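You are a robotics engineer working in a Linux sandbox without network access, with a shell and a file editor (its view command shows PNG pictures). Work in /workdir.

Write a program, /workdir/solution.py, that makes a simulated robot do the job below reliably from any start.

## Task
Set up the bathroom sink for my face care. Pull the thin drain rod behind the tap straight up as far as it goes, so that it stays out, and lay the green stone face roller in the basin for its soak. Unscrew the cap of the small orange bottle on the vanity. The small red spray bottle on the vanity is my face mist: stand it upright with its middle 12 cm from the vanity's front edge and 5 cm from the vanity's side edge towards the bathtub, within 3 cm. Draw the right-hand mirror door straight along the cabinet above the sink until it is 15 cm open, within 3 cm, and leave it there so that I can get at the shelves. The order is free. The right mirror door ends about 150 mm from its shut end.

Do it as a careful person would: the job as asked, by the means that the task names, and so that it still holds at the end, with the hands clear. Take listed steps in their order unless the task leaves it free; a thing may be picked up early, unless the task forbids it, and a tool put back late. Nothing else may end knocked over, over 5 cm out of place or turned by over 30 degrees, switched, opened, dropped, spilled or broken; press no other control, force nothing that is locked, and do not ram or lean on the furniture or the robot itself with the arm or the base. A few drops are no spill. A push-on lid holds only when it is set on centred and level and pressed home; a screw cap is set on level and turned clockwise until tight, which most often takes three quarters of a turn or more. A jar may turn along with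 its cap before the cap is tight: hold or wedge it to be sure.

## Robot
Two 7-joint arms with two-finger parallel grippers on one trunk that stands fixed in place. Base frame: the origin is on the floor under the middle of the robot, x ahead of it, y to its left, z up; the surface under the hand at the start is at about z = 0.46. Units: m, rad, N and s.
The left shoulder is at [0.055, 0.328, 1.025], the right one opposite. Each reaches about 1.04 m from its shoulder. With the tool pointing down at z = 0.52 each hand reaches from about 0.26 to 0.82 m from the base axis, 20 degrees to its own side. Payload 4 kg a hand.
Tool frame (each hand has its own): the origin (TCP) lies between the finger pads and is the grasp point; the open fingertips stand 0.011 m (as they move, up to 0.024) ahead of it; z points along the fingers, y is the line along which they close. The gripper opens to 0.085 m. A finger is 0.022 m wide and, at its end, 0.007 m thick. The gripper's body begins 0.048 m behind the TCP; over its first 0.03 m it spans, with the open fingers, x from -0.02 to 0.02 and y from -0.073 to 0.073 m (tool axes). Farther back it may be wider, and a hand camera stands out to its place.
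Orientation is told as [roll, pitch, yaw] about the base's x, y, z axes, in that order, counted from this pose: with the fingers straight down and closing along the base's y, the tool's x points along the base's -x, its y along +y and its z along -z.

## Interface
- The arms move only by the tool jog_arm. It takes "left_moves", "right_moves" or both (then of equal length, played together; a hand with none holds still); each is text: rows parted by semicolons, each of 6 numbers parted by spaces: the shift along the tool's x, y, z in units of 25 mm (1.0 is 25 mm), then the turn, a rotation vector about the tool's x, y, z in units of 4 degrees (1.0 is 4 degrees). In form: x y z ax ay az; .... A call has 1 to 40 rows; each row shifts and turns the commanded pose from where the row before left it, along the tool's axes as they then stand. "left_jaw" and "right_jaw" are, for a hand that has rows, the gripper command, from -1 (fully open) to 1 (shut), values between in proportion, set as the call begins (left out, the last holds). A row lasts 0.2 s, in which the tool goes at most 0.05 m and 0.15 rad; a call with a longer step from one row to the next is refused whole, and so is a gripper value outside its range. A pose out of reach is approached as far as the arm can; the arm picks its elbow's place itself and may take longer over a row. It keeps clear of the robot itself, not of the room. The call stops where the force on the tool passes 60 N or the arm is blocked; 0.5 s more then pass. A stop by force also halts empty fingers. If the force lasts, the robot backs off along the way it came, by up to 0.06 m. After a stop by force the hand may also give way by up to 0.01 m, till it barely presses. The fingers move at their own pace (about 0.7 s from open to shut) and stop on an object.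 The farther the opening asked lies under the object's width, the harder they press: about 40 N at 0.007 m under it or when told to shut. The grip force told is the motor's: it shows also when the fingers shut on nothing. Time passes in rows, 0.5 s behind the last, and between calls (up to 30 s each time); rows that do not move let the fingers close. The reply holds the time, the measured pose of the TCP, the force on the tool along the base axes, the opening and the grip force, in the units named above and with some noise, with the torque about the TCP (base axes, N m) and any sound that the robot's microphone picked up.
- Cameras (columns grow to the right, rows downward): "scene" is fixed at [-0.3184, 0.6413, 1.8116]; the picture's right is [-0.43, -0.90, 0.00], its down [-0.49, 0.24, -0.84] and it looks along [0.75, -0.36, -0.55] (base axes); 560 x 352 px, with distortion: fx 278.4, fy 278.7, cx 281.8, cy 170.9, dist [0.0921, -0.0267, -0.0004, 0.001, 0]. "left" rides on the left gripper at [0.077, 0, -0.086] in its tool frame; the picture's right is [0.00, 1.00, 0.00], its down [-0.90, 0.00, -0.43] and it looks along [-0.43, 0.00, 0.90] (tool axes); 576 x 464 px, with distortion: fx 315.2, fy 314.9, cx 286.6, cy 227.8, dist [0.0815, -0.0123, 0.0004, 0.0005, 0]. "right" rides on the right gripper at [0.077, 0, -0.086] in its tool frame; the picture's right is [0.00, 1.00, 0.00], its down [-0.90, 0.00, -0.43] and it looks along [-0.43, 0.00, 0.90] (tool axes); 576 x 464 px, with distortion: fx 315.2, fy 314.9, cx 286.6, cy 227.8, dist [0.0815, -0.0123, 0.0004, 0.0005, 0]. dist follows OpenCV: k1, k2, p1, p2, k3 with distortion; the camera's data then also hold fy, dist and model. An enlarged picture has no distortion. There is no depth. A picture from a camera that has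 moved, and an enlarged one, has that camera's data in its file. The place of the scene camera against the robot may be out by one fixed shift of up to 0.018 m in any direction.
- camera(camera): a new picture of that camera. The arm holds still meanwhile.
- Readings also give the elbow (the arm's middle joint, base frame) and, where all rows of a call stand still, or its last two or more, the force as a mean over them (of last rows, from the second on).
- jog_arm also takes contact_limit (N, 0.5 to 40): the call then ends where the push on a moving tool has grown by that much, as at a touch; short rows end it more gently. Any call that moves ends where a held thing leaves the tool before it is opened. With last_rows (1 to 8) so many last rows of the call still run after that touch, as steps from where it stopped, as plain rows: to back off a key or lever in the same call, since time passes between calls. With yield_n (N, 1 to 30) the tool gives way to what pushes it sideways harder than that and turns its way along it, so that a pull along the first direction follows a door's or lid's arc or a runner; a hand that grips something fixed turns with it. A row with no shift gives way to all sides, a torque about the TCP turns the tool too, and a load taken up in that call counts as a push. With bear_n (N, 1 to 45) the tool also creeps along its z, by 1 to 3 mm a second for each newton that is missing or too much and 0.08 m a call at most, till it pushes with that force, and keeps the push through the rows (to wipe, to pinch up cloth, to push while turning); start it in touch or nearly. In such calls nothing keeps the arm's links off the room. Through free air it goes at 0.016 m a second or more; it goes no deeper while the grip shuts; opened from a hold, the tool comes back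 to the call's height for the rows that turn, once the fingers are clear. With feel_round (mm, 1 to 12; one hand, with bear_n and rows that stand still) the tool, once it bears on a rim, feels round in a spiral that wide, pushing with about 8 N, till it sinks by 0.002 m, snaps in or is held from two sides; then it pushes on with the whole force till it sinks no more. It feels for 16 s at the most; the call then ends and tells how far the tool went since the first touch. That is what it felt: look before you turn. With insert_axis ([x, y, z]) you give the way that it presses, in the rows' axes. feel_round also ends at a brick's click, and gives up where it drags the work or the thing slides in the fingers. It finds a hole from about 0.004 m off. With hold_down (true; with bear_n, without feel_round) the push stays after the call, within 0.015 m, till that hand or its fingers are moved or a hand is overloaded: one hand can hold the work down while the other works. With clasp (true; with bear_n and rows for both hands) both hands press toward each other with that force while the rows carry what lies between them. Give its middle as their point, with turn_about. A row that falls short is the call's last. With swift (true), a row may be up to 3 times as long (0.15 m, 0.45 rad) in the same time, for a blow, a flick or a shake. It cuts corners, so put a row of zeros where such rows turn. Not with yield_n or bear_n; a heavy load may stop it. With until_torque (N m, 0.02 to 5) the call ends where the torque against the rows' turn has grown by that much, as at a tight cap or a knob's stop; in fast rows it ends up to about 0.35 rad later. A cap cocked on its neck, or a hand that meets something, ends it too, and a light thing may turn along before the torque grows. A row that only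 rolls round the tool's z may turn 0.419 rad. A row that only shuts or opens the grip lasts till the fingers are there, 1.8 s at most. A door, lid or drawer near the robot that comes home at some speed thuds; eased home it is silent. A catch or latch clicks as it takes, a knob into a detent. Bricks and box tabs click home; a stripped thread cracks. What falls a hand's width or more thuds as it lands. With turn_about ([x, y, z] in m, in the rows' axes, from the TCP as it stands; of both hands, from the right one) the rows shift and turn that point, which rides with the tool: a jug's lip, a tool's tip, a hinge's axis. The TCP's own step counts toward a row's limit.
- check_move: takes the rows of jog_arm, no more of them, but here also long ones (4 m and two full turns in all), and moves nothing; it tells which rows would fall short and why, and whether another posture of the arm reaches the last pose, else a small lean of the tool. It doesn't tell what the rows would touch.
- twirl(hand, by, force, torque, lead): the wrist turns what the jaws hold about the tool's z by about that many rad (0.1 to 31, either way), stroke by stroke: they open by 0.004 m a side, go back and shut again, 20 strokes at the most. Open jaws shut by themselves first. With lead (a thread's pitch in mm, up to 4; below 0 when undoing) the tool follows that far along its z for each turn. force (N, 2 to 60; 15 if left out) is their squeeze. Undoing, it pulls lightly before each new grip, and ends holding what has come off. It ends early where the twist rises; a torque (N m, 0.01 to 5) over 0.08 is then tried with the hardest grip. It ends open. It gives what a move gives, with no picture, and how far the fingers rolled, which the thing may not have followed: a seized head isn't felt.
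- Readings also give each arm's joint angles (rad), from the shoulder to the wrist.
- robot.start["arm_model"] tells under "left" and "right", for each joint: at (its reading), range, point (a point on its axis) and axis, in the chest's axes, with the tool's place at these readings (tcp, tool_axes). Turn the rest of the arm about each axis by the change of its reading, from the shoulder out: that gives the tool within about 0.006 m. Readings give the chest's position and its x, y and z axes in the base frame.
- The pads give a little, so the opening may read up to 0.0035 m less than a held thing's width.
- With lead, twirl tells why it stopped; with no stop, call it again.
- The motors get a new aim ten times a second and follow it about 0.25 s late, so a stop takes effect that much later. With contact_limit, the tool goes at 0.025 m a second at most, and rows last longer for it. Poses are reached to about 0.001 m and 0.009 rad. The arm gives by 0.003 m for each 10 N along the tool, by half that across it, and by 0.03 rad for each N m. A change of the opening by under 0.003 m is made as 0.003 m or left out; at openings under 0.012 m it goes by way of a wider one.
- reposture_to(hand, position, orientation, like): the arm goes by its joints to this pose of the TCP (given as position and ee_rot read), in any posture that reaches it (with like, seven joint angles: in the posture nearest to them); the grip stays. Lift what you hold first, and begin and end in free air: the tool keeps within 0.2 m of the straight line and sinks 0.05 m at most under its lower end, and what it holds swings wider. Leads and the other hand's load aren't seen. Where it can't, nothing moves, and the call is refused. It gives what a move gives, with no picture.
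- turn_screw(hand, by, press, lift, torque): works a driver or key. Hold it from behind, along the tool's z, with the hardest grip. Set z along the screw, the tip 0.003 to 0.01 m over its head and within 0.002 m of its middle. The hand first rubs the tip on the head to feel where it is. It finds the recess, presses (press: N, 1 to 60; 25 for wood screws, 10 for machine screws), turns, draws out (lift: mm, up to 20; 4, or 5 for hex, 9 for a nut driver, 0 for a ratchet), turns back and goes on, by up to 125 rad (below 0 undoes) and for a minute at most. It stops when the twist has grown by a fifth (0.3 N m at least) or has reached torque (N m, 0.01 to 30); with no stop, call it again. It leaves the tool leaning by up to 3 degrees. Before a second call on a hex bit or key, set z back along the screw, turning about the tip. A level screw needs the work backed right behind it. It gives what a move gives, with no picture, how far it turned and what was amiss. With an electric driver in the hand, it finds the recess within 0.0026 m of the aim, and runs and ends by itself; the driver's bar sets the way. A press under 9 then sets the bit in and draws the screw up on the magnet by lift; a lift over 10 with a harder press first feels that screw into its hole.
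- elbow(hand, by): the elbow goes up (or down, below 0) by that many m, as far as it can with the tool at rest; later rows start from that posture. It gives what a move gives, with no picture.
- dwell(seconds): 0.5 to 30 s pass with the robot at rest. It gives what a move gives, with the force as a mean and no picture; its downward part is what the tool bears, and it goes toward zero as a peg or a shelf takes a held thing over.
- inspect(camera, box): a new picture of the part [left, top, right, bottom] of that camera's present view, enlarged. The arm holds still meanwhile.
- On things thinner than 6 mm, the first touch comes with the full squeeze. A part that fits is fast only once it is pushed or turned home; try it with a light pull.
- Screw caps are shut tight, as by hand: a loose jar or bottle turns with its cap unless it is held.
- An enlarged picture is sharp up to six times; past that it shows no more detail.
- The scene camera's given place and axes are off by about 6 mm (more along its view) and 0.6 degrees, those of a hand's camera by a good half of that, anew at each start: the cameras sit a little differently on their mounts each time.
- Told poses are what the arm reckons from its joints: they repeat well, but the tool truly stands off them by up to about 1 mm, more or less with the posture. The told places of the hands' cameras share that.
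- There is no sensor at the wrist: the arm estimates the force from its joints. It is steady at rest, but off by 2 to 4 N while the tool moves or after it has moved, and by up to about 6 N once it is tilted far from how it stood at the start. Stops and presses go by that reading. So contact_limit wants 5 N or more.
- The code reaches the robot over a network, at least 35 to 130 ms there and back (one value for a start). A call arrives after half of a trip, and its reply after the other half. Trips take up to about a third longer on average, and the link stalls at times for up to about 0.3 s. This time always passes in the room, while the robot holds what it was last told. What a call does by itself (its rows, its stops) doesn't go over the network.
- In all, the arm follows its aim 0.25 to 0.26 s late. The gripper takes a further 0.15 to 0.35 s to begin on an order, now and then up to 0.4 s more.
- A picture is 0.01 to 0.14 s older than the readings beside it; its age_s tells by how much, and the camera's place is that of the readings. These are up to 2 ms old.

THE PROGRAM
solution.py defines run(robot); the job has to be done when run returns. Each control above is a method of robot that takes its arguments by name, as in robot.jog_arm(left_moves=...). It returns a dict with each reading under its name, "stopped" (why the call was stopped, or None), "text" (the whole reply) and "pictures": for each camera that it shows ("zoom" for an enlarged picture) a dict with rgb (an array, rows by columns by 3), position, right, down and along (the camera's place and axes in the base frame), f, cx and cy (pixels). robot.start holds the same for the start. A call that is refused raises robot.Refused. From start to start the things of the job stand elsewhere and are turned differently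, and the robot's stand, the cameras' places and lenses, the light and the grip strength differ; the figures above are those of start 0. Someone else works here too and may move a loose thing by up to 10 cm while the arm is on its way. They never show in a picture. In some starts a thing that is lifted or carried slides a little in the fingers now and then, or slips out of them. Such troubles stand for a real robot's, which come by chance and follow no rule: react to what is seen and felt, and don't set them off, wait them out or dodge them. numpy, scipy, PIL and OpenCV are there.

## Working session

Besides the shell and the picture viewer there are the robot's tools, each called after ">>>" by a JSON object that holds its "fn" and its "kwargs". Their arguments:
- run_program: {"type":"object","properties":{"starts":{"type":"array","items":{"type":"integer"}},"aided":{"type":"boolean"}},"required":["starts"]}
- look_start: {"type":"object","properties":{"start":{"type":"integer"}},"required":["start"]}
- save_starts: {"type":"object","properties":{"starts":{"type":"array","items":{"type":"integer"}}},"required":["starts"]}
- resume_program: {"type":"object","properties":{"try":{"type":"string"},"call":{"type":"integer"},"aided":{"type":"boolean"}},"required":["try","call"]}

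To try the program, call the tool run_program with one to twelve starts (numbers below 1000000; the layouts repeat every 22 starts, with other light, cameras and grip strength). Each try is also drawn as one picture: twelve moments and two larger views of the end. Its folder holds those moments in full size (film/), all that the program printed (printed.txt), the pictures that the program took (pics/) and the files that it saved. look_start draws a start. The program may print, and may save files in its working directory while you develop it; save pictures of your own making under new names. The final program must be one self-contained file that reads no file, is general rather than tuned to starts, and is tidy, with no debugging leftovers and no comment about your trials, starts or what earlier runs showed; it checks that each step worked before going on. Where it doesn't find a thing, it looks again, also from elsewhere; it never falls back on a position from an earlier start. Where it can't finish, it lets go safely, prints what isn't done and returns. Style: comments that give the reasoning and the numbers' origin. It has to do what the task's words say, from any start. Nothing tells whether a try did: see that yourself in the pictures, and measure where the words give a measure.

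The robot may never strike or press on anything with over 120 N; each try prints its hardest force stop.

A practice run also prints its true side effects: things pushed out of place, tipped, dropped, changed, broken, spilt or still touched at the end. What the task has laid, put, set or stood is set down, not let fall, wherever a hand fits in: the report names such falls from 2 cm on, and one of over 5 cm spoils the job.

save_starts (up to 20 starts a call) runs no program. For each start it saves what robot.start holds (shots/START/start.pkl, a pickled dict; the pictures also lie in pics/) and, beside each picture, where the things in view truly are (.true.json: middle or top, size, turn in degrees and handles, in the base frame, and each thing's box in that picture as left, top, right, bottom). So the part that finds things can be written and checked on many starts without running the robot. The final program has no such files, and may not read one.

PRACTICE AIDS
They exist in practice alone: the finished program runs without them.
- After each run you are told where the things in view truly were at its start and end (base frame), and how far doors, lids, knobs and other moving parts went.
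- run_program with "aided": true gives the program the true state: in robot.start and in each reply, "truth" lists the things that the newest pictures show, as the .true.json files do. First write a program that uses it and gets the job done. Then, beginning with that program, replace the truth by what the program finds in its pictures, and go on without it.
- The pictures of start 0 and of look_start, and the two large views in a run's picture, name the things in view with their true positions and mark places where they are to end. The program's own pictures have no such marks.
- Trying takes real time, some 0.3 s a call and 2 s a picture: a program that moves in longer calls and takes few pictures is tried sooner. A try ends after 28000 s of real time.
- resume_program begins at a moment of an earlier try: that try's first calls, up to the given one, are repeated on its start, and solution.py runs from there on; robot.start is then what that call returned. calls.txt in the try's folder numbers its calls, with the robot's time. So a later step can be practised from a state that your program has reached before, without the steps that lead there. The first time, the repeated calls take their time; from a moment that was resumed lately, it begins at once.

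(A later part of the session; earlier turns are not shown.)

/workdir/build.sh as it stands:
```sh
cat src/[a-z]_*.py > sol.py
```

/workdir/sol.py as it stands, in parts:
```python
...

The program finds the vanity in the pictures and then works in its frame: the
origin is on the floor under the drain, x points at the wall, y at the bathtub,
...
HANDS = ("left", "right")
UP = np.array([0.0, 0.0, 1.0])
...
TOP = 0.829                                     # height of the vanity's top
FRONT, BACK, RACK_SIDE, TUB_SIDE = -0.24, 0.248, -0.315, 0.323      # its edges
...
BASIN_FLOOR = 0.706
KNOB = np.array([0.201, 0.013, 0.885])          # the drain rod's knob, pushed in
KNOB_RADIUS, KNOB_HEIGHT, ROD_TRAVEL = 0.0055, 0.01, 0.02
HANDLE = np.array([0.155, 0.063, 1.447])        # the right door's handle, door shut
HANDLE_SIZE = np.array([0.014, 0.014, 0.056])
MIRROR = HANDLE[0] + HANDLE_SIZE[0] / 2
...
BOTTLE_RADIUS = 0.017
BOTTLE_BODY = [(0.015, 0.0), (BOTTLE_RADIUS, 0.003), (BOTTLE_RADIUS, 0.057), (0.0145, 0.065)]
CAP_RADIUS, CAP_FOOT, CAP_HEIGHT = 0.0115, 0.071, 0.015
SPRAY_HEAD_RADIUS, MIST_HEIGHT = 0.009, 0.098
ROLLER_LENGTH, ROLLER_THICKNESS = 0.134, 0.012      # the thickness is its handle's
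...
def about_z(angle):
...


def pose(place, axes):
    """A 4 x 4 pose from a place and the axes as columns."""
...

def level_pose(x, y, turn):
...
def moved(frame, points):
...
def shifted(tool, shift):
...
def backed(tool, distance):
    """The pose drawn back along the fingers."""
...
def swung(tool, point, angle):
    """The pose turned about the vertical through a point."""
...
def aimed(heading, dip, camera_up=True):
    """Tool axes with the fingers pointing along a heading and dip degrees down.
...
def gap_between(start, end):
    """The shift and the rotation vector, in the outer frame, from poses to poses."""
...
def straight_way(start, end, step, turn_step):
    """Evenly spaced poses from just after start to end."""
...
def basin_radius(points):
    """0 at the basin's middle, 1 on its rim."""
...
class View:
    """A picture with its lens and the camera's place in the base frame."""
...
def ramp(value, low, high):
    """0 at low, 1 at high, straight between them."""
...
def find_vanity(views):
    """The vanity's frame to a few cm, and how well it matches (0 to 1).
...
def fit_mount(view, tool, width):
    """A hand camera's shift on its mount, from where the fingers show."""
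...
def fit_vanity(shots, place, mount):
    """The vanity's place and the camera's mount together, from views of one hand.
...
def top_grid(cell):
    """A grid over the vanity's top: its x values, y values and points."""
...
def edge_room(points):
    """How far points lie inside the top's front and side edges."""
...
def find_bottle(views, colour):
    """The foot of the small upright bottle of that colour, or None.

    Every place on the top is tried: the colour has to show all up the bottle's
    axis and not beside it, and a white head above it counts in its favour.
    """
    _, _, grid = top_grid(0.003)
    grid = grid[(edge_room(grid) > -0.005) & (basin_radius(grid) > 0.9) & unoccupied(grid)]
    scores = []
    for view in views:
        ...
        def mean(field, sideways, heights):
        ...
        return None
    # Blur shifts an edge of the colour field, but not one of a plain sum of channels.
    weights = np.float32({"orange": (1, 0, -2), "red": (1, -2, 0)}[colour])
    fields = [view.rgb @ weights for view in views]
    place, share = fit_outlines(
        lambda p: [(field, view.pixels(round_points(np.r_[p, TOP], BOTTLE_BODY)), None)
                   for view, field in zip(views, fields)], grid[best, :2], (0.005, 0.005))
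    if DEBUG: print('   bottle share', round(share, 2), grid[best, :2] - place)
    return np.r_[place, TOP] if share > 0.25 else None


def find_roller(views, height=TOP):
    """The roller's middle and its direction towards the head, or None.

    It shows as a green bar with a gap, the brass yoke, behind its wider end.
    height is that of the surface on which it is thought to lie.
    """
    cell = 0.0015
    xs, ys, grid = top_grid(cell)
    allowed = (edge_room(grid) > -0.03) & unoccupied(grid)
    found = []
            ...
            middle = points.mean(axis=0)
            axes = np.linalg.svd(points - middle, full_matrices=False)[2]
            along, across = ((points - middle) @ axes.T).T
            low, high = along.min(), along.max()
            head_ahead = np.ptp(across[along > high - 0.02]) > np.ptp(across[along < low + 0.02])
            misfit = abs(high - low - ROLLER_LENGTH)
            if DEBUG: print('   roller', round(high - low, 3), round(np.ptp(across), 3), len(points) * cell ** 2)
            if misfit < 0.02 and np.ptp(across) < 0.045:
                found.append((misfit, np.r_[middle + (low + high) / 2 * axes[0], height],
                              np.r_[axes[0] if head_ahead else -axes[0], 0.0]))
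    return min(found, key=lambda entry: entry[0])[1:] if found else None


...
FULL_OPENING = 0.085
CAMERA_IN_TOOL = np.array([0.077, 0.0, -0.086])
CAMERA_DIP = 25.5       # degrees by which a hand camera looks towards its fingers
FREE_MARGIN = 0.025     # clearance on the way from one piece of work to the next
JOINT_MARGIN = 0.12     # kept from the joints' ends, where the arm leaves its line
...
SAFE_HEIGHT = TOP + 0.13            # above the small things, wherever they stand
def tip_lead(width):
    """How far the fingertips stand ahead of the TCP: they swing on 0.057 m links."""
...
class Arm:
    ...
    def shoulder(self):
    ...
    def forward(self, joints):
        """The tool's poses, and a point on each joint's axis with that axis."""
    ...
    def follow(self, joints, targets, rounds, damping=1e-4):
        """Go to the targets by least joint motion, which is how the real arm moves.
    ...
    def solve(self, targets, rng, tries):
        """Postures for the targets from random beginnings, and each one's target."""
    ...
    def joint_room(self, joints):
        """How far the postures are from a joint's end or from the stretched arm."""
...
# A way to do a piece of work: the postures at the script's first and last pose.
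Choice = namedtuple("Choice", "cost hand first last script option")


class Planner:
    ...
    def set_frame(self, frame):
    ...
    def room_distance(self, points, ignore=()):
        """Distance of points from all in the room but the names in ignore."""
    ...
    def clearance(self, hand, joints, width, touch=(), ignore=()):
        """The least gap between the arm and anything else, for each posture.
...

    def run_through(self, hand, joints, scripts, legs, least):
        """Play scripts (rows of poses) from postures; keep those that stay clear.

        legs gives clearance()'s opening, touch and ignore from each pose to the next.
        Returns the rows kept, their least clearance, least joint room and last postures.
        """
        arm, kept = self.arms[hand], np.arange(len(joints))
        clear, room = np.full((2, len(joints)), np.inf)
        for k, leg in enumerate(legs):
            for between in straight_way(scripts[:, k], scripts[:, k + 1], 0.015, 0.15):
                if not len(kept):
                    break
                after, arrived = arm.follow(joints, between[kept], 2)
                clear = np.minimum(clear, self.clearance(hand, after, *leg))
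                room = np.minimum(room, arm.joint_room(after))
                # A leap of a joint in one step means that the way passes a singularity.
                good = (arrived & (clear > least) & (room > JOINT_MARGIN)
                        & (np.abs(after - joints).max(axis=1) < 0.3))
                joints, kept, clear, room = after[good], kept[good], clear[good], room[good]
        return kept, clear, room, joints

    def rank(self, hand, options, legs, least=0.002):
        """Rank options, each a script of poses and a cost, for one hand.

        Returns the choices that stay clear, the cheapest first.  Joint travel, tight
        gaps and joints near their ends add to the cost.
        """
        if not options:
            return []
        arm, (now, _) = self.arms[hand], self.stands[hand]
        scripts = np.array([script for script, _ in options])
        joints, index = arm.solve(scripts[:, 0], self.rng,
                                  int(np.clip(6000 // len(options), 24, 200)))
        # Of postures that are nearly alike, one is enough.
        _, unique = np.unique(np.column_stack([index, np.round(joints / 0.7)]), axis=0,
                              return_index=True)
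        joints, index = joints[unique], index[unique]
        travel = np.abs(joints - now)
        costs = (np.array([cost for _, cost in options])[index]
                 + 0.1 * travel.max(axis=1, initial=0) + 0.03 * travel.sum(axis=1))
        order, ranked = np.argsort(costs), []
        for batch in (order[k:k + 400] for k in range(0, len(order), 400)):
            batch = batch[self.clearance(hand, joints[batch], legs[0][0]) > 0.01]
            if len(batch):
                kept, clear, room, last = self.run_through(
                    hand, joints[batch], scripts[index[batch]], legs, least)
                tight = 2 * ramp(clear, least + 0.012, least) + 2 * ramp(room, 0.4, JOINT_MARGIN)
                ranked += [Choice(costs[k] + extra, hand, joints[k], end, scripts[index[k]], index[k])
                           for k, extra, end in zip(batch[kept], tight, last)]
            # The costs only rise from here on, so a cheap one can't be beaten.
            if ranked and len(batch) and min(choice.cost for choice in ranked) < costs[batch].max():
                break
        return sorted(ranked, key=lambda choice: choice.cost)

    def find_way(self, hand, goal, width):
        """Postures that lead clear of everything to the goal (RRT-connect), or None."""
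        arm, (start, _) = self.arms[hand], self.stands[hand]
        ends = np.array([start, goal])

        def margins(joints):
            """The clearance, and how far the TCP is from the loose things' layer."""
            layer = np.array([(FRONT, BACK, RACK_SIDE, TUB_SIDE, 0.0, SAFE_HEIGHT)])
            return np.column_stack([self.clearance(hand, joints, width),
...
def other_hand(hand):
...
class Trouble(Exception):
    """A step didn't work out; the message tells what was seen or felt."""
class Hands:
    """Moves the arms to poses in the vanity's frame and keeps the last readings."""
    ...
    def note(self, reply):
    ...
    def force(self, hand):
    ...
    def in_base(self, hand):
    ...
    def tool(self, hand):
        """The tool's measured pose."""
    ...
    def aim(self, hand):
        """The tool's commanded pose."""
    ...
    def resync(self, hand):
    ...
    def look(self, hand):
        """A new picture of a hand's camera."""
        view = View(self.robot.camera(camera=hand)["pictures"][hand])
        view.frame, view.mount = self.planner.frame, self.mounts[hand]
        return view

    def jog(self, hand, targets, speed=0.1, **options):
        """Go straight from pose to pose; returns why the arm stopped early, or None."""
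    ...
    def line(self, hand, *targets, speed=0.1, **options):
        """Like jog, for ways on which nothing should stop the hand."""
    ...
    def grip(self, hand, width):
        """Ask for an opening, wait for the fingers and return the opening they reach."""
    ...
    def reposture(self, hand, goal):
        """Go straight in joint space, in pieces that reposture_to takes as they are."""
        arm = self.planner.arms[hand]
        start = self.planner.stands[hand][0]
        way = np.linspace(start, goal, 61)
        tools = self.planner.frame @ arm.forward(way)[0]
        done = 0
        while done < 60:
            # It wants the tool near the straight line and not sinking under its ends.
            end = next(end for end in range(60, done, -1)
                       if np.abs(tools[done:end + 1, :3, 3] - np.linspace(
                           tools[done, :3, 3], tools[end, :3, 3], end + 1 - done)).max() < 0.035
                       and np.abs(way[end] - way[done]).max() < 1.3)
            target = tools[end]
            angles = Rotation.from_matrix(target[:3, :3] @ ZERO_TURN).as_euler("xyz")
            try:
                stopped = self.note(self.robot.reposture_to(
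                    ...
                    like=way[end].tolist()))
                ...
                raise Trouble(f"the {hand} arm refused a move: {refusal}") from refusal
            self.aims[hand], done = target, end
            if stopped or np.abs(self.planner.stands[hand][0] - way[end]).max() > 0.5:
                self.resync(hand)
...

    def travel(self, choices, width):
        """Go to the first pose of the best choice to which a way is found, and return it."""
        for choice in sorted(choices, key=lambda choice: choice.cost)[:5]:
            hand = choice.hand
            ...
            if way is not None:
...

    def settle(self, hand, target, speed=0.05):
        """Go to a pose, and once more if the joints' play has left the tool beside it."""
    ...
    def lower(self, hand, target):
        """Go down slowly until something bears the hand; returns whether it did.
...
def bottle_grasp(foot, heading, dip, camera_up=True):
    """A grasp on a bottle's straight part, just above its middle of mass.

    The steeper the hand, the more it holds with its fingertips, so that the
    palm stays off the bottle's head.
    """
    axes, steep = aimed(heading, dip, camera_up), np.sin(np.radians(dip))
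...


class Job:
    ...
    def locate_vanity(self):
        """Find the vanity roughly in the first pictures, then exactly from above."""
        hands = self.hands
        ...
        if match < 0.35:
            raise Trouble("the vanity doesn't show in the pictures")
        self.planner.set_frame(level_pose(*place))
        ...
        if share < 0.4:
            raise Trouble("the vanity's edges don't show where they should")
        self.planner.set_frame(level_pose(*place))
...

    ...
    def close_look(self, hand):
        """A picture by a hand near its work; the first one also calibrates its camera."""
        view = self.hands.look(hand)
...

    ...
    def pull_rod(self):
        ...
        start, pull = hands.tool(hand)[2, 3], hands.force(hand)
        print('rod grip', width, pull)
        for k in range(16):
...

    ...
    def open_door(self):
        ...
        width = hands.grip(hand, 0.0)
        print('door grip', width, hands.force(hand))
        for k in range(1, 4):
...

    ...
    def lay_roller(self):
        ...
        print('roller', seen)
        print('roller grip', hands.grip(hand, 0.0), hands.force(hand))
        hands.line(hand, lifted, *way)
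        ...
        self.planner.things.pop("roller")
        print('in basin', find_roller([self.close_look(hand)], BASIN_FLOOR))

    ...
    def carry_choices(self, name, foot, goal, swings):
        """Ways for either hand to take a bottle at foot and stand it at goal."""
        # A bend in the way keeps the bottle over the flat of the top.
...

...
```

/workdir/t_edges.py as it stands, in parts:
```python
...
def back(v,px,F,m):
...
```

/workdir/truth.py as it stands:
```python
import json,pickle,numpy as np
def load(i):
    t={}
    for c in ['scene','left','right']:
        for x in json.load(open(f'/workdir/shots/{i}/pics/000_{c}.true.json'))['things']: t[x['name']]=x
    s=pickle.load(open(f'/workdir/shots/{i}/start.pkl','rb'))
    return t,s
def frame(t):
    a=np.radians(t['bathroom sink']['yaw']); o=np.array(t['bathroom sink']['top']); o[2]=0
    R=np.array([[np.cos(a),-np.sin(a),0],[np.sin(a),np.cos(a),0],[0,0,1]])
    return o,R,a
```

View /workdir/v/m.png

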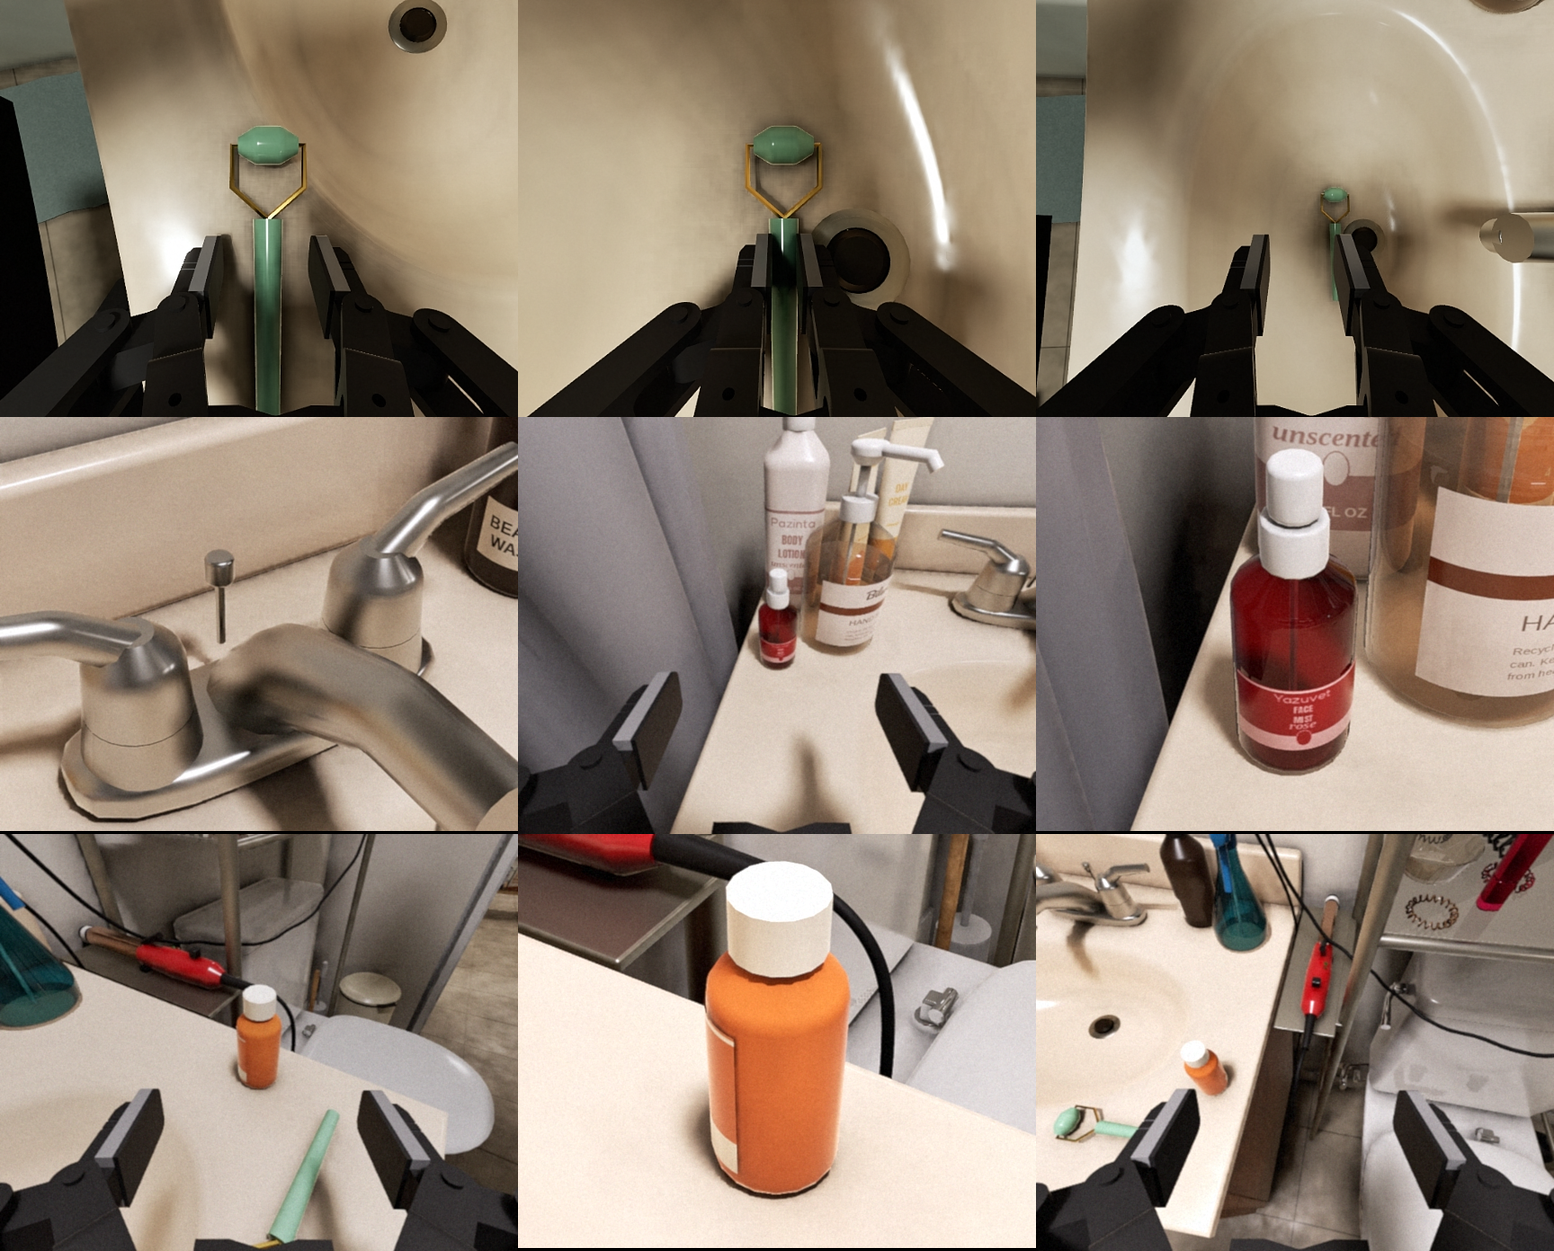

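```bash
cd /workdir && cp src/f_job.py old_f_job.py && python - <<'EOF'
p='src/d_plan.py';s=open(p).read()
old=s[s.index('    def rank(self'):s.index('    def find_way')]
new='''    def rank(self, hand, options, legs, least=0.002):
        """Rank options, each a script of poses and a cost, for one hand.

        Returns the choices that stay clear, the cheapest first.  Joint travel adds
        to the cost.
        """
        if not options:
            return []
        arm, (now, _) = self.arms[hand], self.stands[hand]
        scripts = np.array([script for script, _ in options])
        joints, index = arm.solve(scripts[:, 0], self.rng,
                                  int(np.clip(6000 // len(options), 24, 200)))
        # Of postures that are nearly alike, one is enough.
        _, unique = np.unique(np.column_stack([index, np.round(joints / 0.7)]), axis=0,
                              return_index=True)
        joints, index = joints[unique], index[unique]
        travel = np.abs(joints - now)
        costs = (np.array([cost for _, cost in options])[index]
                 + 0.1 * travel.max(axis=1, initial=0) + 0.03 * travel.sum(axis=1))
        order, ranked = np.argsort(costs), []
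        for batch in (order[k:k + 400] for k in range(0, len(order), 400)):
            # The costs only rise from batch to batch, so a cheap choice can't be beaten.
            if ranked and ranked[0].cost < costs[batch[0]]:
                break
            batch = batch[self.clearance(hand, joints[batch], legs[0][0]) > 0.01]
            ranked = cheapest_first(ranked + self.play(
                hand, joints[batch], scripts[index[batch]], costs[batch], legs, least))
        return ranked

    def rank_from_here(self, hand, options, legs, least=0.002):
        """Like rank, for scripts that go on from the arm's present posture."""
        if not options:
            return []
        now, _ = self.stands[hand]
        here = self.arms[hand].forward(now)[0][0]
        return cheapest_first(self.play(
            hand, np.tile(now, (len(options), 1)), np.array([[here, *script] for script, _ in options]),
            np.array([cost for _, cost in options]), legs, least))

'''
s=s.replace(old,new)
old=s[s.index('    def run_through(self'):s.index('    def rank(self')]
new='''    def play(self, hand, firsts, scripts, costs, legs, least):
        """Play scripts (rows of poses) from postures; returns those that stay clear as choices.

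        legs gives clearance()'s opening, touch and ignore from each pose to the next.
        Tight gaps and joints near their ends add to the costs.
        """
        arm, joints, kept = self.arms[hand], firsts, np.arange(len(firsts))
        clear, room = np.full((2, len(firsts)), np.inf)
        for k, leg in enumerate(legs):
            if not len(kept):
                break
            for between in straight_way(scripts[:, k], scripts[:, k + 1], 0.015, 0.15):
                after, arrived = arm.follow(joints, between[kept], 2)
                clear = np.minimum(clear, self.clearance(hand, after, *leg))
                room = np.minimum(room, arm.joint_room(after))
                # A leap of a joint in one step means that the way passes a singularity.
                good = (arrived & (clear > least) & (room > JOINT_MARGIN)
                        & (np.abs(after - joints).max(axis=1) < 0.3))
                joints, kept, clear, room = after[good], kept[good], clear[good], room[good]
                if not len(kept):
                    break
        tight = 2 * ramp(clear, least + 0.012, least) + 2 * ramp(room, 0.4, JOINT_MARGIN)
        return [Choice(costs[k] + extra, hand, firsts[k], last, scripts[k])
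                for k, extra, last in zip(kept, tight, joints)]

'''
s=s.replace(old,new)
s=s.replace('''Choice = namedtuple("Choice", "cost hand first last script option")
''','''Choice = namedtuple("Choice", "cost hand first last script")


def cheapest_first(choices):
    return sorted(choices, key=lambda choice: choice.cost)
''')
open(p,'w').write(s)
p='src/e_move.py';s=open(p).read()
s=s.replace("sorted(choices, key=lambda choice: choice.cost)[:5]","cheapest_first(choices)[:5]")
open(p,'w').write(s)
EOF
cat > src/f_job.py <<'EOF'


# --------------------------------------------------------------- the job ----

MIST_GOAL = np.array([FRONT + 0.12, TUB_SIDE - 0.05, TOP])
DOOR_GOAL = 0.15
BOTTLE_COLOURS = {"mist": "red", "gel": "orange"}
BOTTLE_OPENING = 0.054      # 0.01 to spare on each side of a bottle
CAP_OPENING = 0.04
CARRY_HEIGHT = 0.007        # from so low a bottle that slips out stays standing
CAP_PITCH = 3.0             # mm a turn


def heading_of(direction):
    return np.degrees(np.arctan2(direction[1], direction[0]))


def degrees_apart(a, b):
    return abs((a - b + 180) % 360 - 180)


def spot_of(place):
    return place[:3, 3]


def bottle_grasp(foot, heading, dip, camera_up=True):
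    """A grasp on a bottle's straight part, just above its middle of mass.

    The steeper the hand, the more it holds with its fingertips, so that the
    palm stays off the bottle's head.
    """
    axes, steep = aimed(heading, dip, camera_up), np.sin(np.radians(dip))
    return backed(pose(foot + (0.038 + 0.008 * steep) * UP, axes), 0.008 + 0.005 * steep)


def way_to(grasp, distance=0.06):
    """The poses from which a hand looks on its way in, and the grasp itself."""
    before = backed(grasp, distance)
    return [shifted(before, max(SAFE_HEIGHT + 0.01 - before[2, 3], 0.02) * UP), before, grasp]


class Job:
    def __init__(self, robot):
        self.robot = robot
        self.hands = Hands(robot)
        self.planner = self.hands.planner
        self.homes = dict(self.planner.stands)
        self.near = None        # the hand whose shoulder is nearer to the basin
        self.places = {}        # loose thing -> a pose on the surface under its middle
        self.calibrated = set()

    # --- looking ---

    def view_from_above(self, spot, distance, headings=range(-180, 180, 15)):
        """Let the near hand's camera look down on a spot of the top, as straight as it can."""
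        options = []
        for heading, slant in product(headings, (0, 15, 30)):
            along, axes = aimed(heading, 90 - slant)[:, 2], aimed(heading, 90 - slant - CAMERA_DIP)
            camera = np.r_[spot, TOP] - distance * along
            options.append((2 * [pose(camera - axes @ CAMERA_IN_TOOL, axes)], slant / 20))
        choices = self.planner.rank(self.near, options, [(FULL_OPENING,)], least=FREE_MARGIN)
        self.hands.travel(choices, FULL_OPENING)
        return self.hands.look(self.near)

    def locate_vanity(self):
        """Find the vanity roughly in the first pictures, then exactly from above."""
        hands = self.hands
        place, match = find_vanity([View(p) for p in self.robot.start["pictures"].values()])
        if match < 0.35:
            raise Trouble("the vanity doesn't show in the pictures")
        self.planner.set_frame(level_pose(*place))
        hand = self.near = min(HANDS, key=lambda h: np.hypot(*self.planner.arms[h].shoulder[:2]))
        shots, headings = [], range(-180, 180, 15)
        # From the last, lowest place both fingers show before the bright top.
        for spot, distance in (((-0.08, -0.13), 0.46), ((-0.05, 0.13), 0.46), ((-0.04, 0.0), 0.36)):
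            shots.append((self.view_from_above(spot, distance, headings),
                          hands.in_base(hand), hands.width(hand)))
            last = heading_of(hands.tool(hand)[:3, 2])
            headings = [heading for heading in range(-180, 180, 15) if degrees_apart(heading, last) > 50]
        mount, _ = fit_mount(*shots[-1])
        place, mount, share = fit_vanity(shots, place, mount)
        if DEBUG: print('vanity', place, 'mount', mount, 'share', share, 'match', match)
        if share < 0.4:
            raise Trouble("the vanity's edges don't show where they should")
        self.planner.set_frame(level_pose(*place))
        hands.mounts[hand] = mount
        self.calibrated.add(hand)
        for view, _, _ in shots:
            view.frame, view.mount = self.planner.frame, mount
        for name in ("mist", "gel", "roller"):
            self.find(name, [view for view, _, _ in shots])

    def find(self, name, views):
        """Look for a loose thing in pictures; notes and returns its place, or returns None."""
        place = find_roller(views) if name == "roller" else find_bottle(views, BOTTLE_COLOURS[name])
        if place is not None:
            self.put(name, place)
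        if DEBUG: report(self, name, place)
        return place

    def put(self, name, place):
        """Note a loose thing's place, also as something for the arms to keep clear of."""
        self.places[name] = place
        x, y, foot = spot_of(place)
        body = (x, y, BOTTLE_RADIUS, foot, foot + BOTTLE_BODY[-1][1])
        self.planner.things[name] = {
            "mist": [body, (x, y, SPRAY_HEAD_RADIUS, foot, foot + MIST_HEIGHT)],
            "gel": [body, (x, y, CAP_RADIUS, foot, foot + CAP_FOOT + CAP_HEIGHT)],
            "cap": [(x, y, CAP_RADIUS, foot, foot + CAP_HEIGHT)],
            "roller": [(*moved(place, [along, 0, 0])[:2], 0.018, foot, foot + 0.018)
                       for along in np.linspace(-0.055, 0.055, 5)]}[name]

    def search(self, name):
        """Look for a loose thing from several places, first from over where it was last seen."""
        spots = [(-0.08, -0.15), (-0.05, 0.15), (-0.15, 0.0), (0.03, -0.2), (0.03, 0.2)]
        if name in self.places:
            spots.insert(0, spot_of(self.places[name])[:2])
        for spot in spots:
            place = self.find(name, [self.view_from_above(spot, 0.4)])
            if place is not None:
                return place
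        raise Trouble(f"the {name} doesn't show on the vanity's top")

    def close_look(self, hand):
        """A picture by a hand near its work; the first one also calibrates its camera."""
        view = self.hands.look(hand)
        if hand not in self.calibrated:
            mount, share = fit_mount(view, self.hands.in_base(hand), self.hands.width(hand))
            if DEBUG: print('mount', hand, mount, share)
            if share > 0.6:
                view.mount = self.hands.mounts[hand] = mount
                self.calibrated.add(hand)
        return view

    def stow(self, hand):
        """Take an arm out of the way: the near one high over the top, the other as it began."""
        if hand == self.near:
            self.view_from_above((-0.06, 0.0), 0.48)
        elif np.abs(self.planner.stands[hand][0] - self.homes[hand][0]).max() > 0.3:
            self.hands.travel([Choice(0.0, hand, self.homes[hand][0], None, None)], FULL_OPENING)

    def reach_for(self, name, plan, opening):
        """Bring an open hand round a loose thing, following it if someone moves it.

        plan(place) gives choices whose scripts begin with way_to()'s poses.  Returns the
        choice taken, and how the thing was found to lie off the place planned for.
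        """
        hands = self.hands
        for _ in range(4):
            planned = self.places[name] if name in self.places else self.search(name)
            choice = hands.travel(plan(planned), opening)
            hand, way, offset = choice.hand, choice.script[:3], np.eye(4)
            for k in range(3):
                if k:
                    hands.settle(hand, offset @ way[k])
                seen = self.find(name, [self.close_look(hand)])
                # Between the fingers a thing may be too much hidden to be found.
                if seen is None and k == 2:
                    return choice, offset
                shift, turn = gap_between(planned, seen) if seen is not None else (UP, UP)
                if np.linalg.norm(shift) > 0.008 or np.linalg.norm(turn) > 0.12:
                    break
                offset = seen @ np.linalg.inv(planned)
            else:
                hands.settle(hand, offset @ way[2])
                return choice, offset
            if k:
                hands.line(hand, *(offset @ station for station in way[k - 1::-1]))
            if seen is None:
                self.search(name)
        raise Trouble(f"the {name} isn't found twice in the same place")

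    # --- the drain rod ---

    def pull_rod(self):
        hands, opening = self.hands, 0.026
        options = []
        # The camera stays on the room's side, where it sees the knob before the splash back.
        for heading, dip in product(range(-40, 41, 10), (55, 62, 70, 78)):
            grasp = backed(pose(KNOB, aimed(heading, dip, camera_up=False)), 0.014)
            options.append(([backed(grasp, 0.045), grasp, shifted(grasp, 0.1 * UP)],
                            abs(heading) / 100 + abs(dip - 70) / 40))
        choice = hands.travel(self.planner.rank(self.near, options, 2 * [(opening,)]), opening)
        hand, (above, grasp, clear) = choice.hand, choice.script
        view = self.close_look(hand)
        hands.settle(hand, grasp)
        width = hands.grip(hand, 0.0)
        start, pull = hands.tool(hand)[2, 3], hands.force(hand)
        print('rod grip', width, pull)
        for step in [0.018] + 12 * [0.003]:
            hands.jog(hand, [shifted(hands.aim(hand), step * UP)], speed=0.015)
            print('  ', round(hands.tool(hand)[2, 3] - start, 4), hands.force(hand) - pull, hands.width(hand))
            if (pull - hands.force(hand))[2] > 12 and hands.tool(hand)[2, 3] - start > 0.017:
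                break
        hands.line(hand, hands.tool(hand))
        hands.grip(hand, opening)
        hands.line(hand, shifted(above, ROD_TRAVEL * UP))
        view = self.close_look(hand)
        hands.line(hand, shifted(above, 0.07 * UP))

    # --- the mirror door ---

    def open_door(self):
        hands, opening = self.hands, 0.04
        way = np.array([0.0, DOOR_GOAL, 0.0])
        options = []
        for heading, dip, camera_up in product((0,), (-20, -10, 0, 10), (True, False)):
            axes = aimed(heading, dip, camera_up)
            # The pads' foremost corner stays 0.003 off the glass.
            lead = tip_lead(HANDLE_SIZE[1]) * axes[:, 2] + 0.011 * abs(axes[0, 0]) * np.eye(3)[0]
            grasp = pose(np.r_[MIRROR - 0.003, HANDLE[1:]] - lead, axes)
            end = shifted(grasp, way)
            options.append(([backed(grasp, 0.06), grasp, end, backed(end, 0.06)], abs(dip) / 40))
        legs = 3 * [(opening, ("cabinet", "handle"))]
        choice = hands.travel(self.planner.rank(self.near, options, legs), opening)
        hand, (before, grasp, end, after) = choice.hand, choice.script
        view = self.close_look(hand)
        hands.settle(hand, grasp)
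        view = self.close_look(hand)
        width = hands.grip(hand, 0.0)
        print('door grip', width, hands.force(hand), grasp[:3, 2], grasp[:3, 0])
        for k in range(1, 4):
            hands.jog(hand, [shifted(grasp, way * k / 3)], speed=0.04)
            print('  ', hands.tool(hand)[:3, 3] - grasp[:3, 3], hands.force(hand), hands.width(hand))
        hands.grip(hand, opening)
        hands.line(hand, after)
        view = self.close_look(hand)

    # --- the roller ---

    def roller_choices(self, place, opening):
        middle, along = spot_of(place), place[:3, 0]
        balance = middle + 0.008 * along        # the stone head is the heavier end
        bed = np.array([-0.02, 0.0, BASIN_FLOOR])
        options = []
        for flip, dip, camera_up in product((0, 180), (90, 75, 60, 45), (True, False)):
            if dip == 90 and not camera_up:
                continue
            axes = aimed(heading_of(along) + flip, dip, camera_up)
            # The pads' lowest corner stays 0.0015 above the top.
            lead = tip_lead(ROLLER_THICKNESS) * axes[:, 2] - 0.011 * abs(axes[2, 0]) * UP
            grasp = pose(balance + 0.0015 * UP - lead + 0.004 * axes[:, 2] * [1, 1, 0], axes)
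            for lie in (-90, 90):       # lengthwise in the oval basin
                turn = (lie - heading_of(along) + 180) % 360 - 180
                laid = shifted(swung(grasp, middle, np.radians(turn)), bed - middle)
                way = [shifted(laid, [-0.05, 0.0, TOP - BASIN_FLOOR + 0.012]),
                       shifted(laid, [-0.025, 0.0, 0.06]), shifted(laid, 0.025 * UP)]
                options.append(([*way_to(grasp, 0.07), shifted(grasp, 0.012 * UP), *way,
                                 shifted(laid, 0.005 * UP)], (90 - dip) / 40 + abs(turn) / 120))
        legs = 2 * [(opening, ("roller", "vanity"))] + 5 * [(0.03, ("vanity",), ("roller",))]
        return [choice for hand in HANDS for choice in self.planner.rank(hand, options, legs)]

    def lay_roller(self):
        hands, opening = self.hands, 0.04
        choice, offset = self.reach_for("roller", lambda place: self.roller_choices(place, opening), opening)
        hand, (lifted, *way, laid) = choice.hand, choice.script[3:]
        print('roller grip', hands.grip(hand, 0.0), hands.force(hand))
        hands.line(hand, offset @ lifted, *way)
        print('touch', hands.lower(hand, shifted(laid, -0.015 * UP)), hands.tool(hand)[:3, 3] - laid[:3, 3], hands.force(hand), hands.width(hand))
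        hands.grip(hand, 0.03)
        hands.line(hand, *way[::-1], shifted(way[0], 0.1 * UP))
        self.planner.things.pop("roller")
        self.stow(other_hand(self.near))
        print('in basin', find_roller([self.view_from_above((-0.02, 0.0), 0.3)], BASIN_FLOOR))

    # --- the bottles ---

    def bend_between(self, name, foot, goal):
        """A corner for a bottle's way that keeps it over the flat of the top and off other things."""
        bends = top_grid(0.02)[2].reshape(-1, 3)
        ways = np.concatenate([np.linspace(foot, bends, 16), np.linspace(bends, goal, 16)])
        gaps = self.planner.room_distance(ways + 0.02 * UP, ("vanity", name)) - BOTTLE_RADIUS
        unsafe = ramp(basin_radius(ways), 1.2, 1.0) + ramp(edge_room(ways), 0.03, 0.01)
        costs = (np.linalg.norm(bends - foot, axis=1) + np.linalg.norm(bends - goal, axis=1)
                 + 0.05 * np.linalg.norm(bends - (foot + goal) / 2, axis=1)
                 + 0.5 * unsafe.mean(axis=0) + 2 * ramp(gaps, 0.025, 0.005).mean(axis=0)
                 + 10 * (gaps.min(axis=0) < 0.004))
        return bends[costs.argmin()]

    def carry_choices(self, name, foot, goal, swings):
        """Ways for either hand to take a bottle at foot and stand it at goal."""
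        bend, options = self.bend_between(name, foot, goal), []
        for heading, dip, camera_up, swing in product(
                range(-120, 121, 15), (20, 35, 50, 65, 80), (True, False), swings):
            grasp = bottle_grasp(foot, heading, dip, camera_up)
            over_bend, stood = (
                shifted(swung(grasp, foot, np.radians(swing) * share), place - foot)
                for share, place in ((0.5, bend), (1.0, goal)))
            lifted = [shifted(tool, CARRY_HEIGHT * UP) for tool in (grasp, over_bend, stood)]
            options.append(([*way_to(grasp), *lifted, *way_to(stood)[::-1]],
                            abs(dip - 45) / 100 + abs(swing) / 60))
        legs = (2 * [(BOTTLE_OPENING,)] + 4 * [(2 * BOTTLE_RADIUS, (), (name,))]
                + 2 * [(BOTTLE_OPENING, (), (name,))])
        return [choice for hand in HANDS for choice in self.planner.rank(hand, options, legs)]

    def carry_bottle(self, name, goal, swings=(0, -30, 30, -60, 60)):
        hands = self.hands
        choice, offset = self.reach_for(
            name, lambda place: self.carry_choices(name, spot_of(place), goal, swings), BOTTLE_OPENING)
        hand, (lifted, over_bend, over_goal, stood, *away) = choice.hand, choice.script[3:]
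        print(name, hand, 'grip', hands.grip(hand, 0.0), hands.force(hand), lifted[:3, 2], lifted[:3, 0])
        hands.line(hand, offset @ lifted, over_bend, over_goal, speed=0.08)
        print('touch', hands.lower(hand, shifted(stood, -0.002 * UP)), hands.tool(hand)[:3, 3] - stood[:3, 3], hands.force(hand), hands.width(hand))
        hands.grip(hand, BOTTLE_OPENING)
        hands.line(hand, *away)
        self.put(name, pose(goal, np.eye(3)))
        self.find(name, [self.close_look(hand)])
        return hand

    # --- the cap ---

    def turn_choices(self, hand, foot, heading):
        """Ways for a hand to come down on the cap and roll a quarter turn either way."""
        options = []
        # The fingertips end 0.002 over the cap's rim.
        tcp = foot + (CAP_FOOT + 0.002 + tip_lead(2 * CAP_RADIUS)) * UP
        for turn in range(-180, 180, 30):
            grasp = pose(tcp, aimed(heading + turn, 90))
            # Best with the camera facing the holding hand, whose fingers then hide least.
            options.append(([backed(grasp, 0.07), grasp, swung(grasp, foot, np.pi / 2),
                             swung(grasp, foot, -np.pi / 2 + 0.01), grasp], abs(turn) / 200))
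        return self.planner.rank(hand, options, 4 * [(CAP_OPENING, ("gel",))], least=0.004)

    def hold_choices(self, place):
        """Ways to hold the bottle from the side that leave the other hand room on the cap."""
        planner, foot, choices = self.planner, spot_of(place), []
        options = [(way_to(bottle_grasp(foot, heading, 14)), 0.0) for heading in range(-180, 180, 15)]
        for holder in HANDS:
            turner, stand, headings = other_hand(holder), planner.stands[holder], []
            if not self.turn_choices(turner, foot, 0.0):
                continue
            for hold in planner.rank(holder, options, 2 * [(BOTTLE_OPENING,)]):
                heading = round(heading_of(hold.script[0][:3, 2]))
                if heading not in headings and len(headings) < 4:
                    headings.append(heading)
                    planner.stands[holder] = (hold.last, 2 * BOTTLE_RADIUS)
                    choices += [hold._replace(cost=hold.cost + turn.cost)
                                for turn in self.turn_choices(turner, foot, heading)[:1]]
            planner.stands[holder] = stand
        return choices

    def unscrew(self):
        hands = self.hands
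        hold, offset = self.reach_for("gel", self.hold_choices, BOTTLE_OPENING)
        holder, turner = hold.hand, other_hand(hold.hand)
        print('hold', holder, hands.grip(holder, 0.0), hands.force(holder), hold.script[0][:3, 2], hold.cost)
        foot = spot_of(self.places["gel"])
        turn = hands.travel(self.turn_choices(turner, foot, heading_of(hold.script[0][:3, 2])), CAP_OPENING)
        above, grasp = turn.script[:2]
        seen = self.find("gel", [self.close_look(turner)])
        self.find("gel", [self.close_look(holder)])
        hands.settle(turner, grasp)
        self.close_look(turner), self.close_look(holder)
        print('cap grip', hands.grip(turner, 0.0), hands.force(turner), hands.force(holder))
        for by in (-1.0, -3.0, -12.0):
            reply = self.robot.twirl(hand=turner, by=by, force=40, lead=-CAP_PITCH)
            hands.note(reply)
            hands.resync(turner)
            print(reply["text"], gap_between(grasp, hands.tool(turner)))
            self.close_look(holder)
EOF
cat > src/y_debug.py <<'EOF'
DEBUG=False
def report(J,name,place):
    if not hasattr(J,'TF'): return print('   seen',name,None if place is None else place[:3,3])
    k={'mist':'face mist bottle','gel':'travel shower gel','roller':'jade face roller'}[name]
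    tr=[x for x in J.hands.last_truth if x['name']==k]
    e=None if place is None or not tr else (moved(J.planner.frame,place[:3,3])-tr[0]['centre'])@J.TF[:3,:3]
    print('   seen',name,None if place is None else place[:3,3],'err mm',None if e is None else (e[:2]*1000).round(1))
EOF
python - <<'EOF'
p='/workdir/src/c_see.py';s=open(p).read()
s=s.replace('''    """The foot of the small upright bottle of that colour, or None.''','''    """The pose at the foot of the small upright bottle of that colour, or None.''')
s=s.replace("return np.r_[place, TOP] if share > 0.25 else None","return pose(np.r_[place, TOP], np.eye(3)) if share > 0.25 else None")
s=s.replace('''"""The roller's middle and its direction towards the head, or None.''','''"""The pose under the roller's middle, with x towards its head, or None.''')
s=s.replace('''                found.append((misfit, np.r_[middle + (low + high) / 2 * axes[0], height],
                              np.r_[axes[0] if head_ahead else -axes[0], 0.0]))
    return min(found, key=lambda entry: entry[0])[1:] if found else None''','''                turn = np.arctan2(axes[0, 1], axes[0, 0]) + (0 if head_ahead else np.pi)
                found.append((misfit, pose(np.r_[middle + (low + high) / 2 * axes[0], height],
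                                           about_z(turn))))
    return min(found, key=lambda entry: entry[0])[1] if found else None''')
open(p,'w').write(s)
p='/workdir/src/e_move.py';s=open(p).read()
s=s.replace('''        view = View(self.robot.camera(camera=hand)["pictures"][hand])
''','''        reply = self.robot.camera(camera=hand)
        if DEBUG: self.last_truth = reply.get("truth") or []
        view = View(reply["pictures"][hand])
''')
open(p,'w').write(s)
EOF
cat > dev_run.py <<'EOF'
DEBUG=True
np.set_printoptions(precision=4,suppress=True,linewidth=200)
def run(robot):
    J=Job(robot)
    t={x['name']:x for x in robot.start['truth']}
    F=J.TF=level_pose(*t['bathroom sink']['top'][:2],np.radians(t['bathroom sink']['yaw']))
    J.locate_vanity()
    D=np.linalg.inv(F)@J.planner.frame;print('FRAME ERR',D[:3,3],D[1,0])
    J.pull_rod();J.open_door();J.lay_roller();J.carry_bottle('mist',MIST_GOAL)
    for h in HANDS: J.stow(h)
    J.unscrew()
EOF
sh build.sh && cat sol.py dev_run.py > solution.py && python -c "import solution"
```

```text
(no output)
```

>>> {"fn": "run_program", "kwargs": {"starts": [3], "aided": true}}

```text
start 3: the program crashed; ended at 25 s after 9 calls; force stops 0; side effects: faucet rod was not taken as far as it goes; picture: runs/011_start3/film.png
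truly, at the start (base frame, m): pop-up drain rod middle [0.796, 0.445, 0.879], slid to -0.0 (shut 0.0, open 0.02); jade face roller middle [0.43, 0.237, 0.838], turned 90.0 degrees; bathroom sink top [0.595, 0.432, 0.706], turned 0.0 degrees; right mirror door middle [0.757, 0.369, 1.505], slid to 0.0 (shut 0.0, open 0.27); travel shower gel middle [0.5, 0.16, 0.869], turned 90.0 degrees; face mist bottle middle [0.646, 0.715, 0.87], turned -70.0 degrees; vanity far corner top [0.47, 0.705, 0.829], turned 0.0 degrees; travel shower gel cap middle [0.5, 0.16, 0.907], turned 90.0 degrees; air freshener can middle [0.676, -0.268, 1.305], turned -89.0 degrees; hand sanitizer bottle middle [0.699, -0.352, 1.283], turned -80.0 degrees; mousse can middle [0.677, -0.201, 1.3], turned -101.0 degrees; hair dryer middle [0.688, -0.386, 1.005], turned -90.0 degrees; body lotion bottle middle [0.697, -0.441, 1.293], turned -80.0 degrees; foot balm tube middle [0.674, -0.539, 1.282], turned -77.0 degrees; fuchsia lipstick cap middle [0.685, -0.1, 1.02], turned 0.0 degrees; fuchsia lipstick middle [0.685, -0.1, 0.995], turned 0.0 degrees
truly, at the end (base frame, m): pop-up drain rod middle [0.796, 0.445, 0.879], slid to -0.0 (shut 0.0, open 0.02); jade face roller middle [0.43, 0.237, 0.838], turned 90.0 degrees; bathroom sink top [0.595, 0.432, 0.706], turned 0.0 degrees; right mirror door middle [0.757, 0.369, 1.505], slid to 0.0 (shut 0.0, open 0.27); travel shower gel middle [0.5, 0.16, 0.869], turned 90.0 degrees; face mist bottle middle [0.646, 0.715, 0.87], turned -70.0 degrees; vanity far corner top [0.47, 0.705, 0.829], turned 0.0 degrees; perfume bottle middle [0.71, -0.035, 1.247], turned -90.0 degrees; perfume spray button middle [0.71, -0.035, 1.287], slid to -0.0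 (shut 0.0, open 0.005); bead bracelet middle [0.626, 0.01, 1.497], turned 0.0 degrees; bead bracelet middle [0.626, 0.01, 1.507], turned 20.0 degrees; bead bracelet middle [0.626, 0.011, 1.517], turned 40.0 degrees; travel shower gel cap middle [0.5, 0.16, 0.907], turned 90.0 degrees; hair dryer plug middle [0.845, 0.245, 1.156], turned -90.0 degrees; air freshener can middle [0.676, -0.268, 1.305], turned -89.0 degrees; hand sanitizer bottle middle [0.699, -0.352, 1.283], turned -80.0 degrees
truly, parts that move: pop-up drain rod slides from 0 (shut) to 20 (open) mm: -0 at the start, -0 to -0 on the way, -0 at the end; right mirror door slides from 0 (shut) to 270 (open) mm: 0 at the start, 0 to 0 on the way, 0 at the end; water spray trigger turns from 0 (shut) to 22 (open) degrees: -0 at the start, -0 to -0 on the way, -0 at the end; beard wash pump slides from 0 (shut) to 14 (open) mm: -0 at the start, -0 to -0 on the way, -0 at the end; hand soap pump slides from 0 (shut) to 14 (open) mm: -0 at the start, -0 to -0 on the way, -0 at the end; body lotion pump slides from 0 (shut) to 14 (open) mm: -0 at the start, -0 to -0 on the way, -0 at the end; hot sink handle turns from 0 (shut) to 70 (open) degrees: 0 at the start, 0 to 0 on the way, 0 at the end; face mist spray button slides from 0 (shut) to 5 (open) mm: -0 at the start, -0 to -0 on the way, -0 at the end
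vanity [ 0.5952  0.4319 -0.0032] mount [-0.0015 -0.0027 -0.0046  0.0002  0.001  -0.0026] share 0.6620065789473685 match 0.6936236
   bottle score red [np.float32(0.0), np.float32(0.58), np.float32(0.0)]
   bottle share 0.48 [0.0016 0.0018]
   seen mist [0.0524 0.2892 0.829 ] err mm [2.5 6. ]
   bottle score orange [np.float32(0.83), np.float32(0.0), np.float32(0.0)]
   bottle share 0.62 [0.003  0.0042]
   seen gel [-0.096  -0.2742  0.829 ] err mm [-1.6 -2. ]
   roller 0.132 0.024 0.00108225
   roller 0.132 0.024 0.00110925
   roller 0.135 0.026 0.0012915000000000001
   seen roller [-0.1661 -0.198   0.829 ] err mm [-1.5 -2.6]
FRAME ERR [ 0.0002 -0.0001  0.    ] -0.0031580418917326256
Traceback (most recent call last):
  File "solution.py", line 1317, in run
    J.pull_rod();J.open_door();J.lay_roller();J.carry_bottle('mist',MIST_GOAL)
    ~~~~~~~~~~^^
  File "solution.py", line 1124, in pull_rod
    choice = hands.travel(self.planner.rank(self.near, options, 2 * [(opening,)]), opening)
  File "solution.py", line 923, in travel
    self.reposture(hand, posture)
    ~~~~~~~~~~~~~~^^^^^^^^^^^^^^^
  File "solution.py", line 914, in reposture
    raise Trouble(f"the {hand} arm didn't reach its posture ({stopped})")
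<run_path>.Trouble: the left arm didn't reach its posture (None)
```

```bash
cd /workdir && python - <<'EOF'
p='/workdir/src/e_move.py';s=open(p).read()
s=s.replace('''            self.aims[hand], done = target, end
''','''            if DEBUG and np.abs(self.planner.stands[hand][0] - way[end]).max() > 0.2: print('   REPOSTURE', hand, 'from', way[done], 'like', way[end], 'got', self.planner.stands[hand][0], self.reading["text"][:200])
            self.aims[hand], done = target, end
''')
open(p,'w').write(s)
EOF
sh build.sh && cat sol.py dev_run.py > solution.py; python - <<'EOF'
import truth,numpy as np
np.set_printoptions(precision=3,suppress=True,linewidth=200)
t,s=truth.load(3);m=s['arm_model']['left']
for k in m: print(k,np.array(m[k]))
EOF
```

```text
at [-1.861 -0.256 -1.455  1.567 -0.254  1.604 -2.741]
range [[-3.054  3.054]
 [-2.199  2.199]
 [-3.054  3.054]
 [ 0.035  2.531]
 [-3.054  3.054]
 [-2.042  2.042]
 [-3.054  3.054]]
point [[ 0.06   0.33  -0.128]
 [ 0.055  0.329  0.   ]
 [ 0.064  0.276  0.203]
 [ 0.082  0.219  0.406]
 [ 0.276  0.295  0.411]
 [ 0.373  0.336  0.414]
 [ 0.373  0.336  0.247]]
axis [[ 0.     0.    -1.   ]
 [-0.958 -0.286  0.   ]
 [ 0.072 -0.242  0.968]
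 [-0.385  0.888  0.251]
 [ 0.92   0.39   0.033]
 [-0.39   0.921 -0.001]
 [ 0.    -0.001 -1.   ]]
slides [False False False False False False False]
tcp [0.373 0.335 0.105]
tool_axes [[-1.     0.     0.   ]
 [ 0.     1.    -0.001]
 [ 0.    -0.001 -1.   ]]
```

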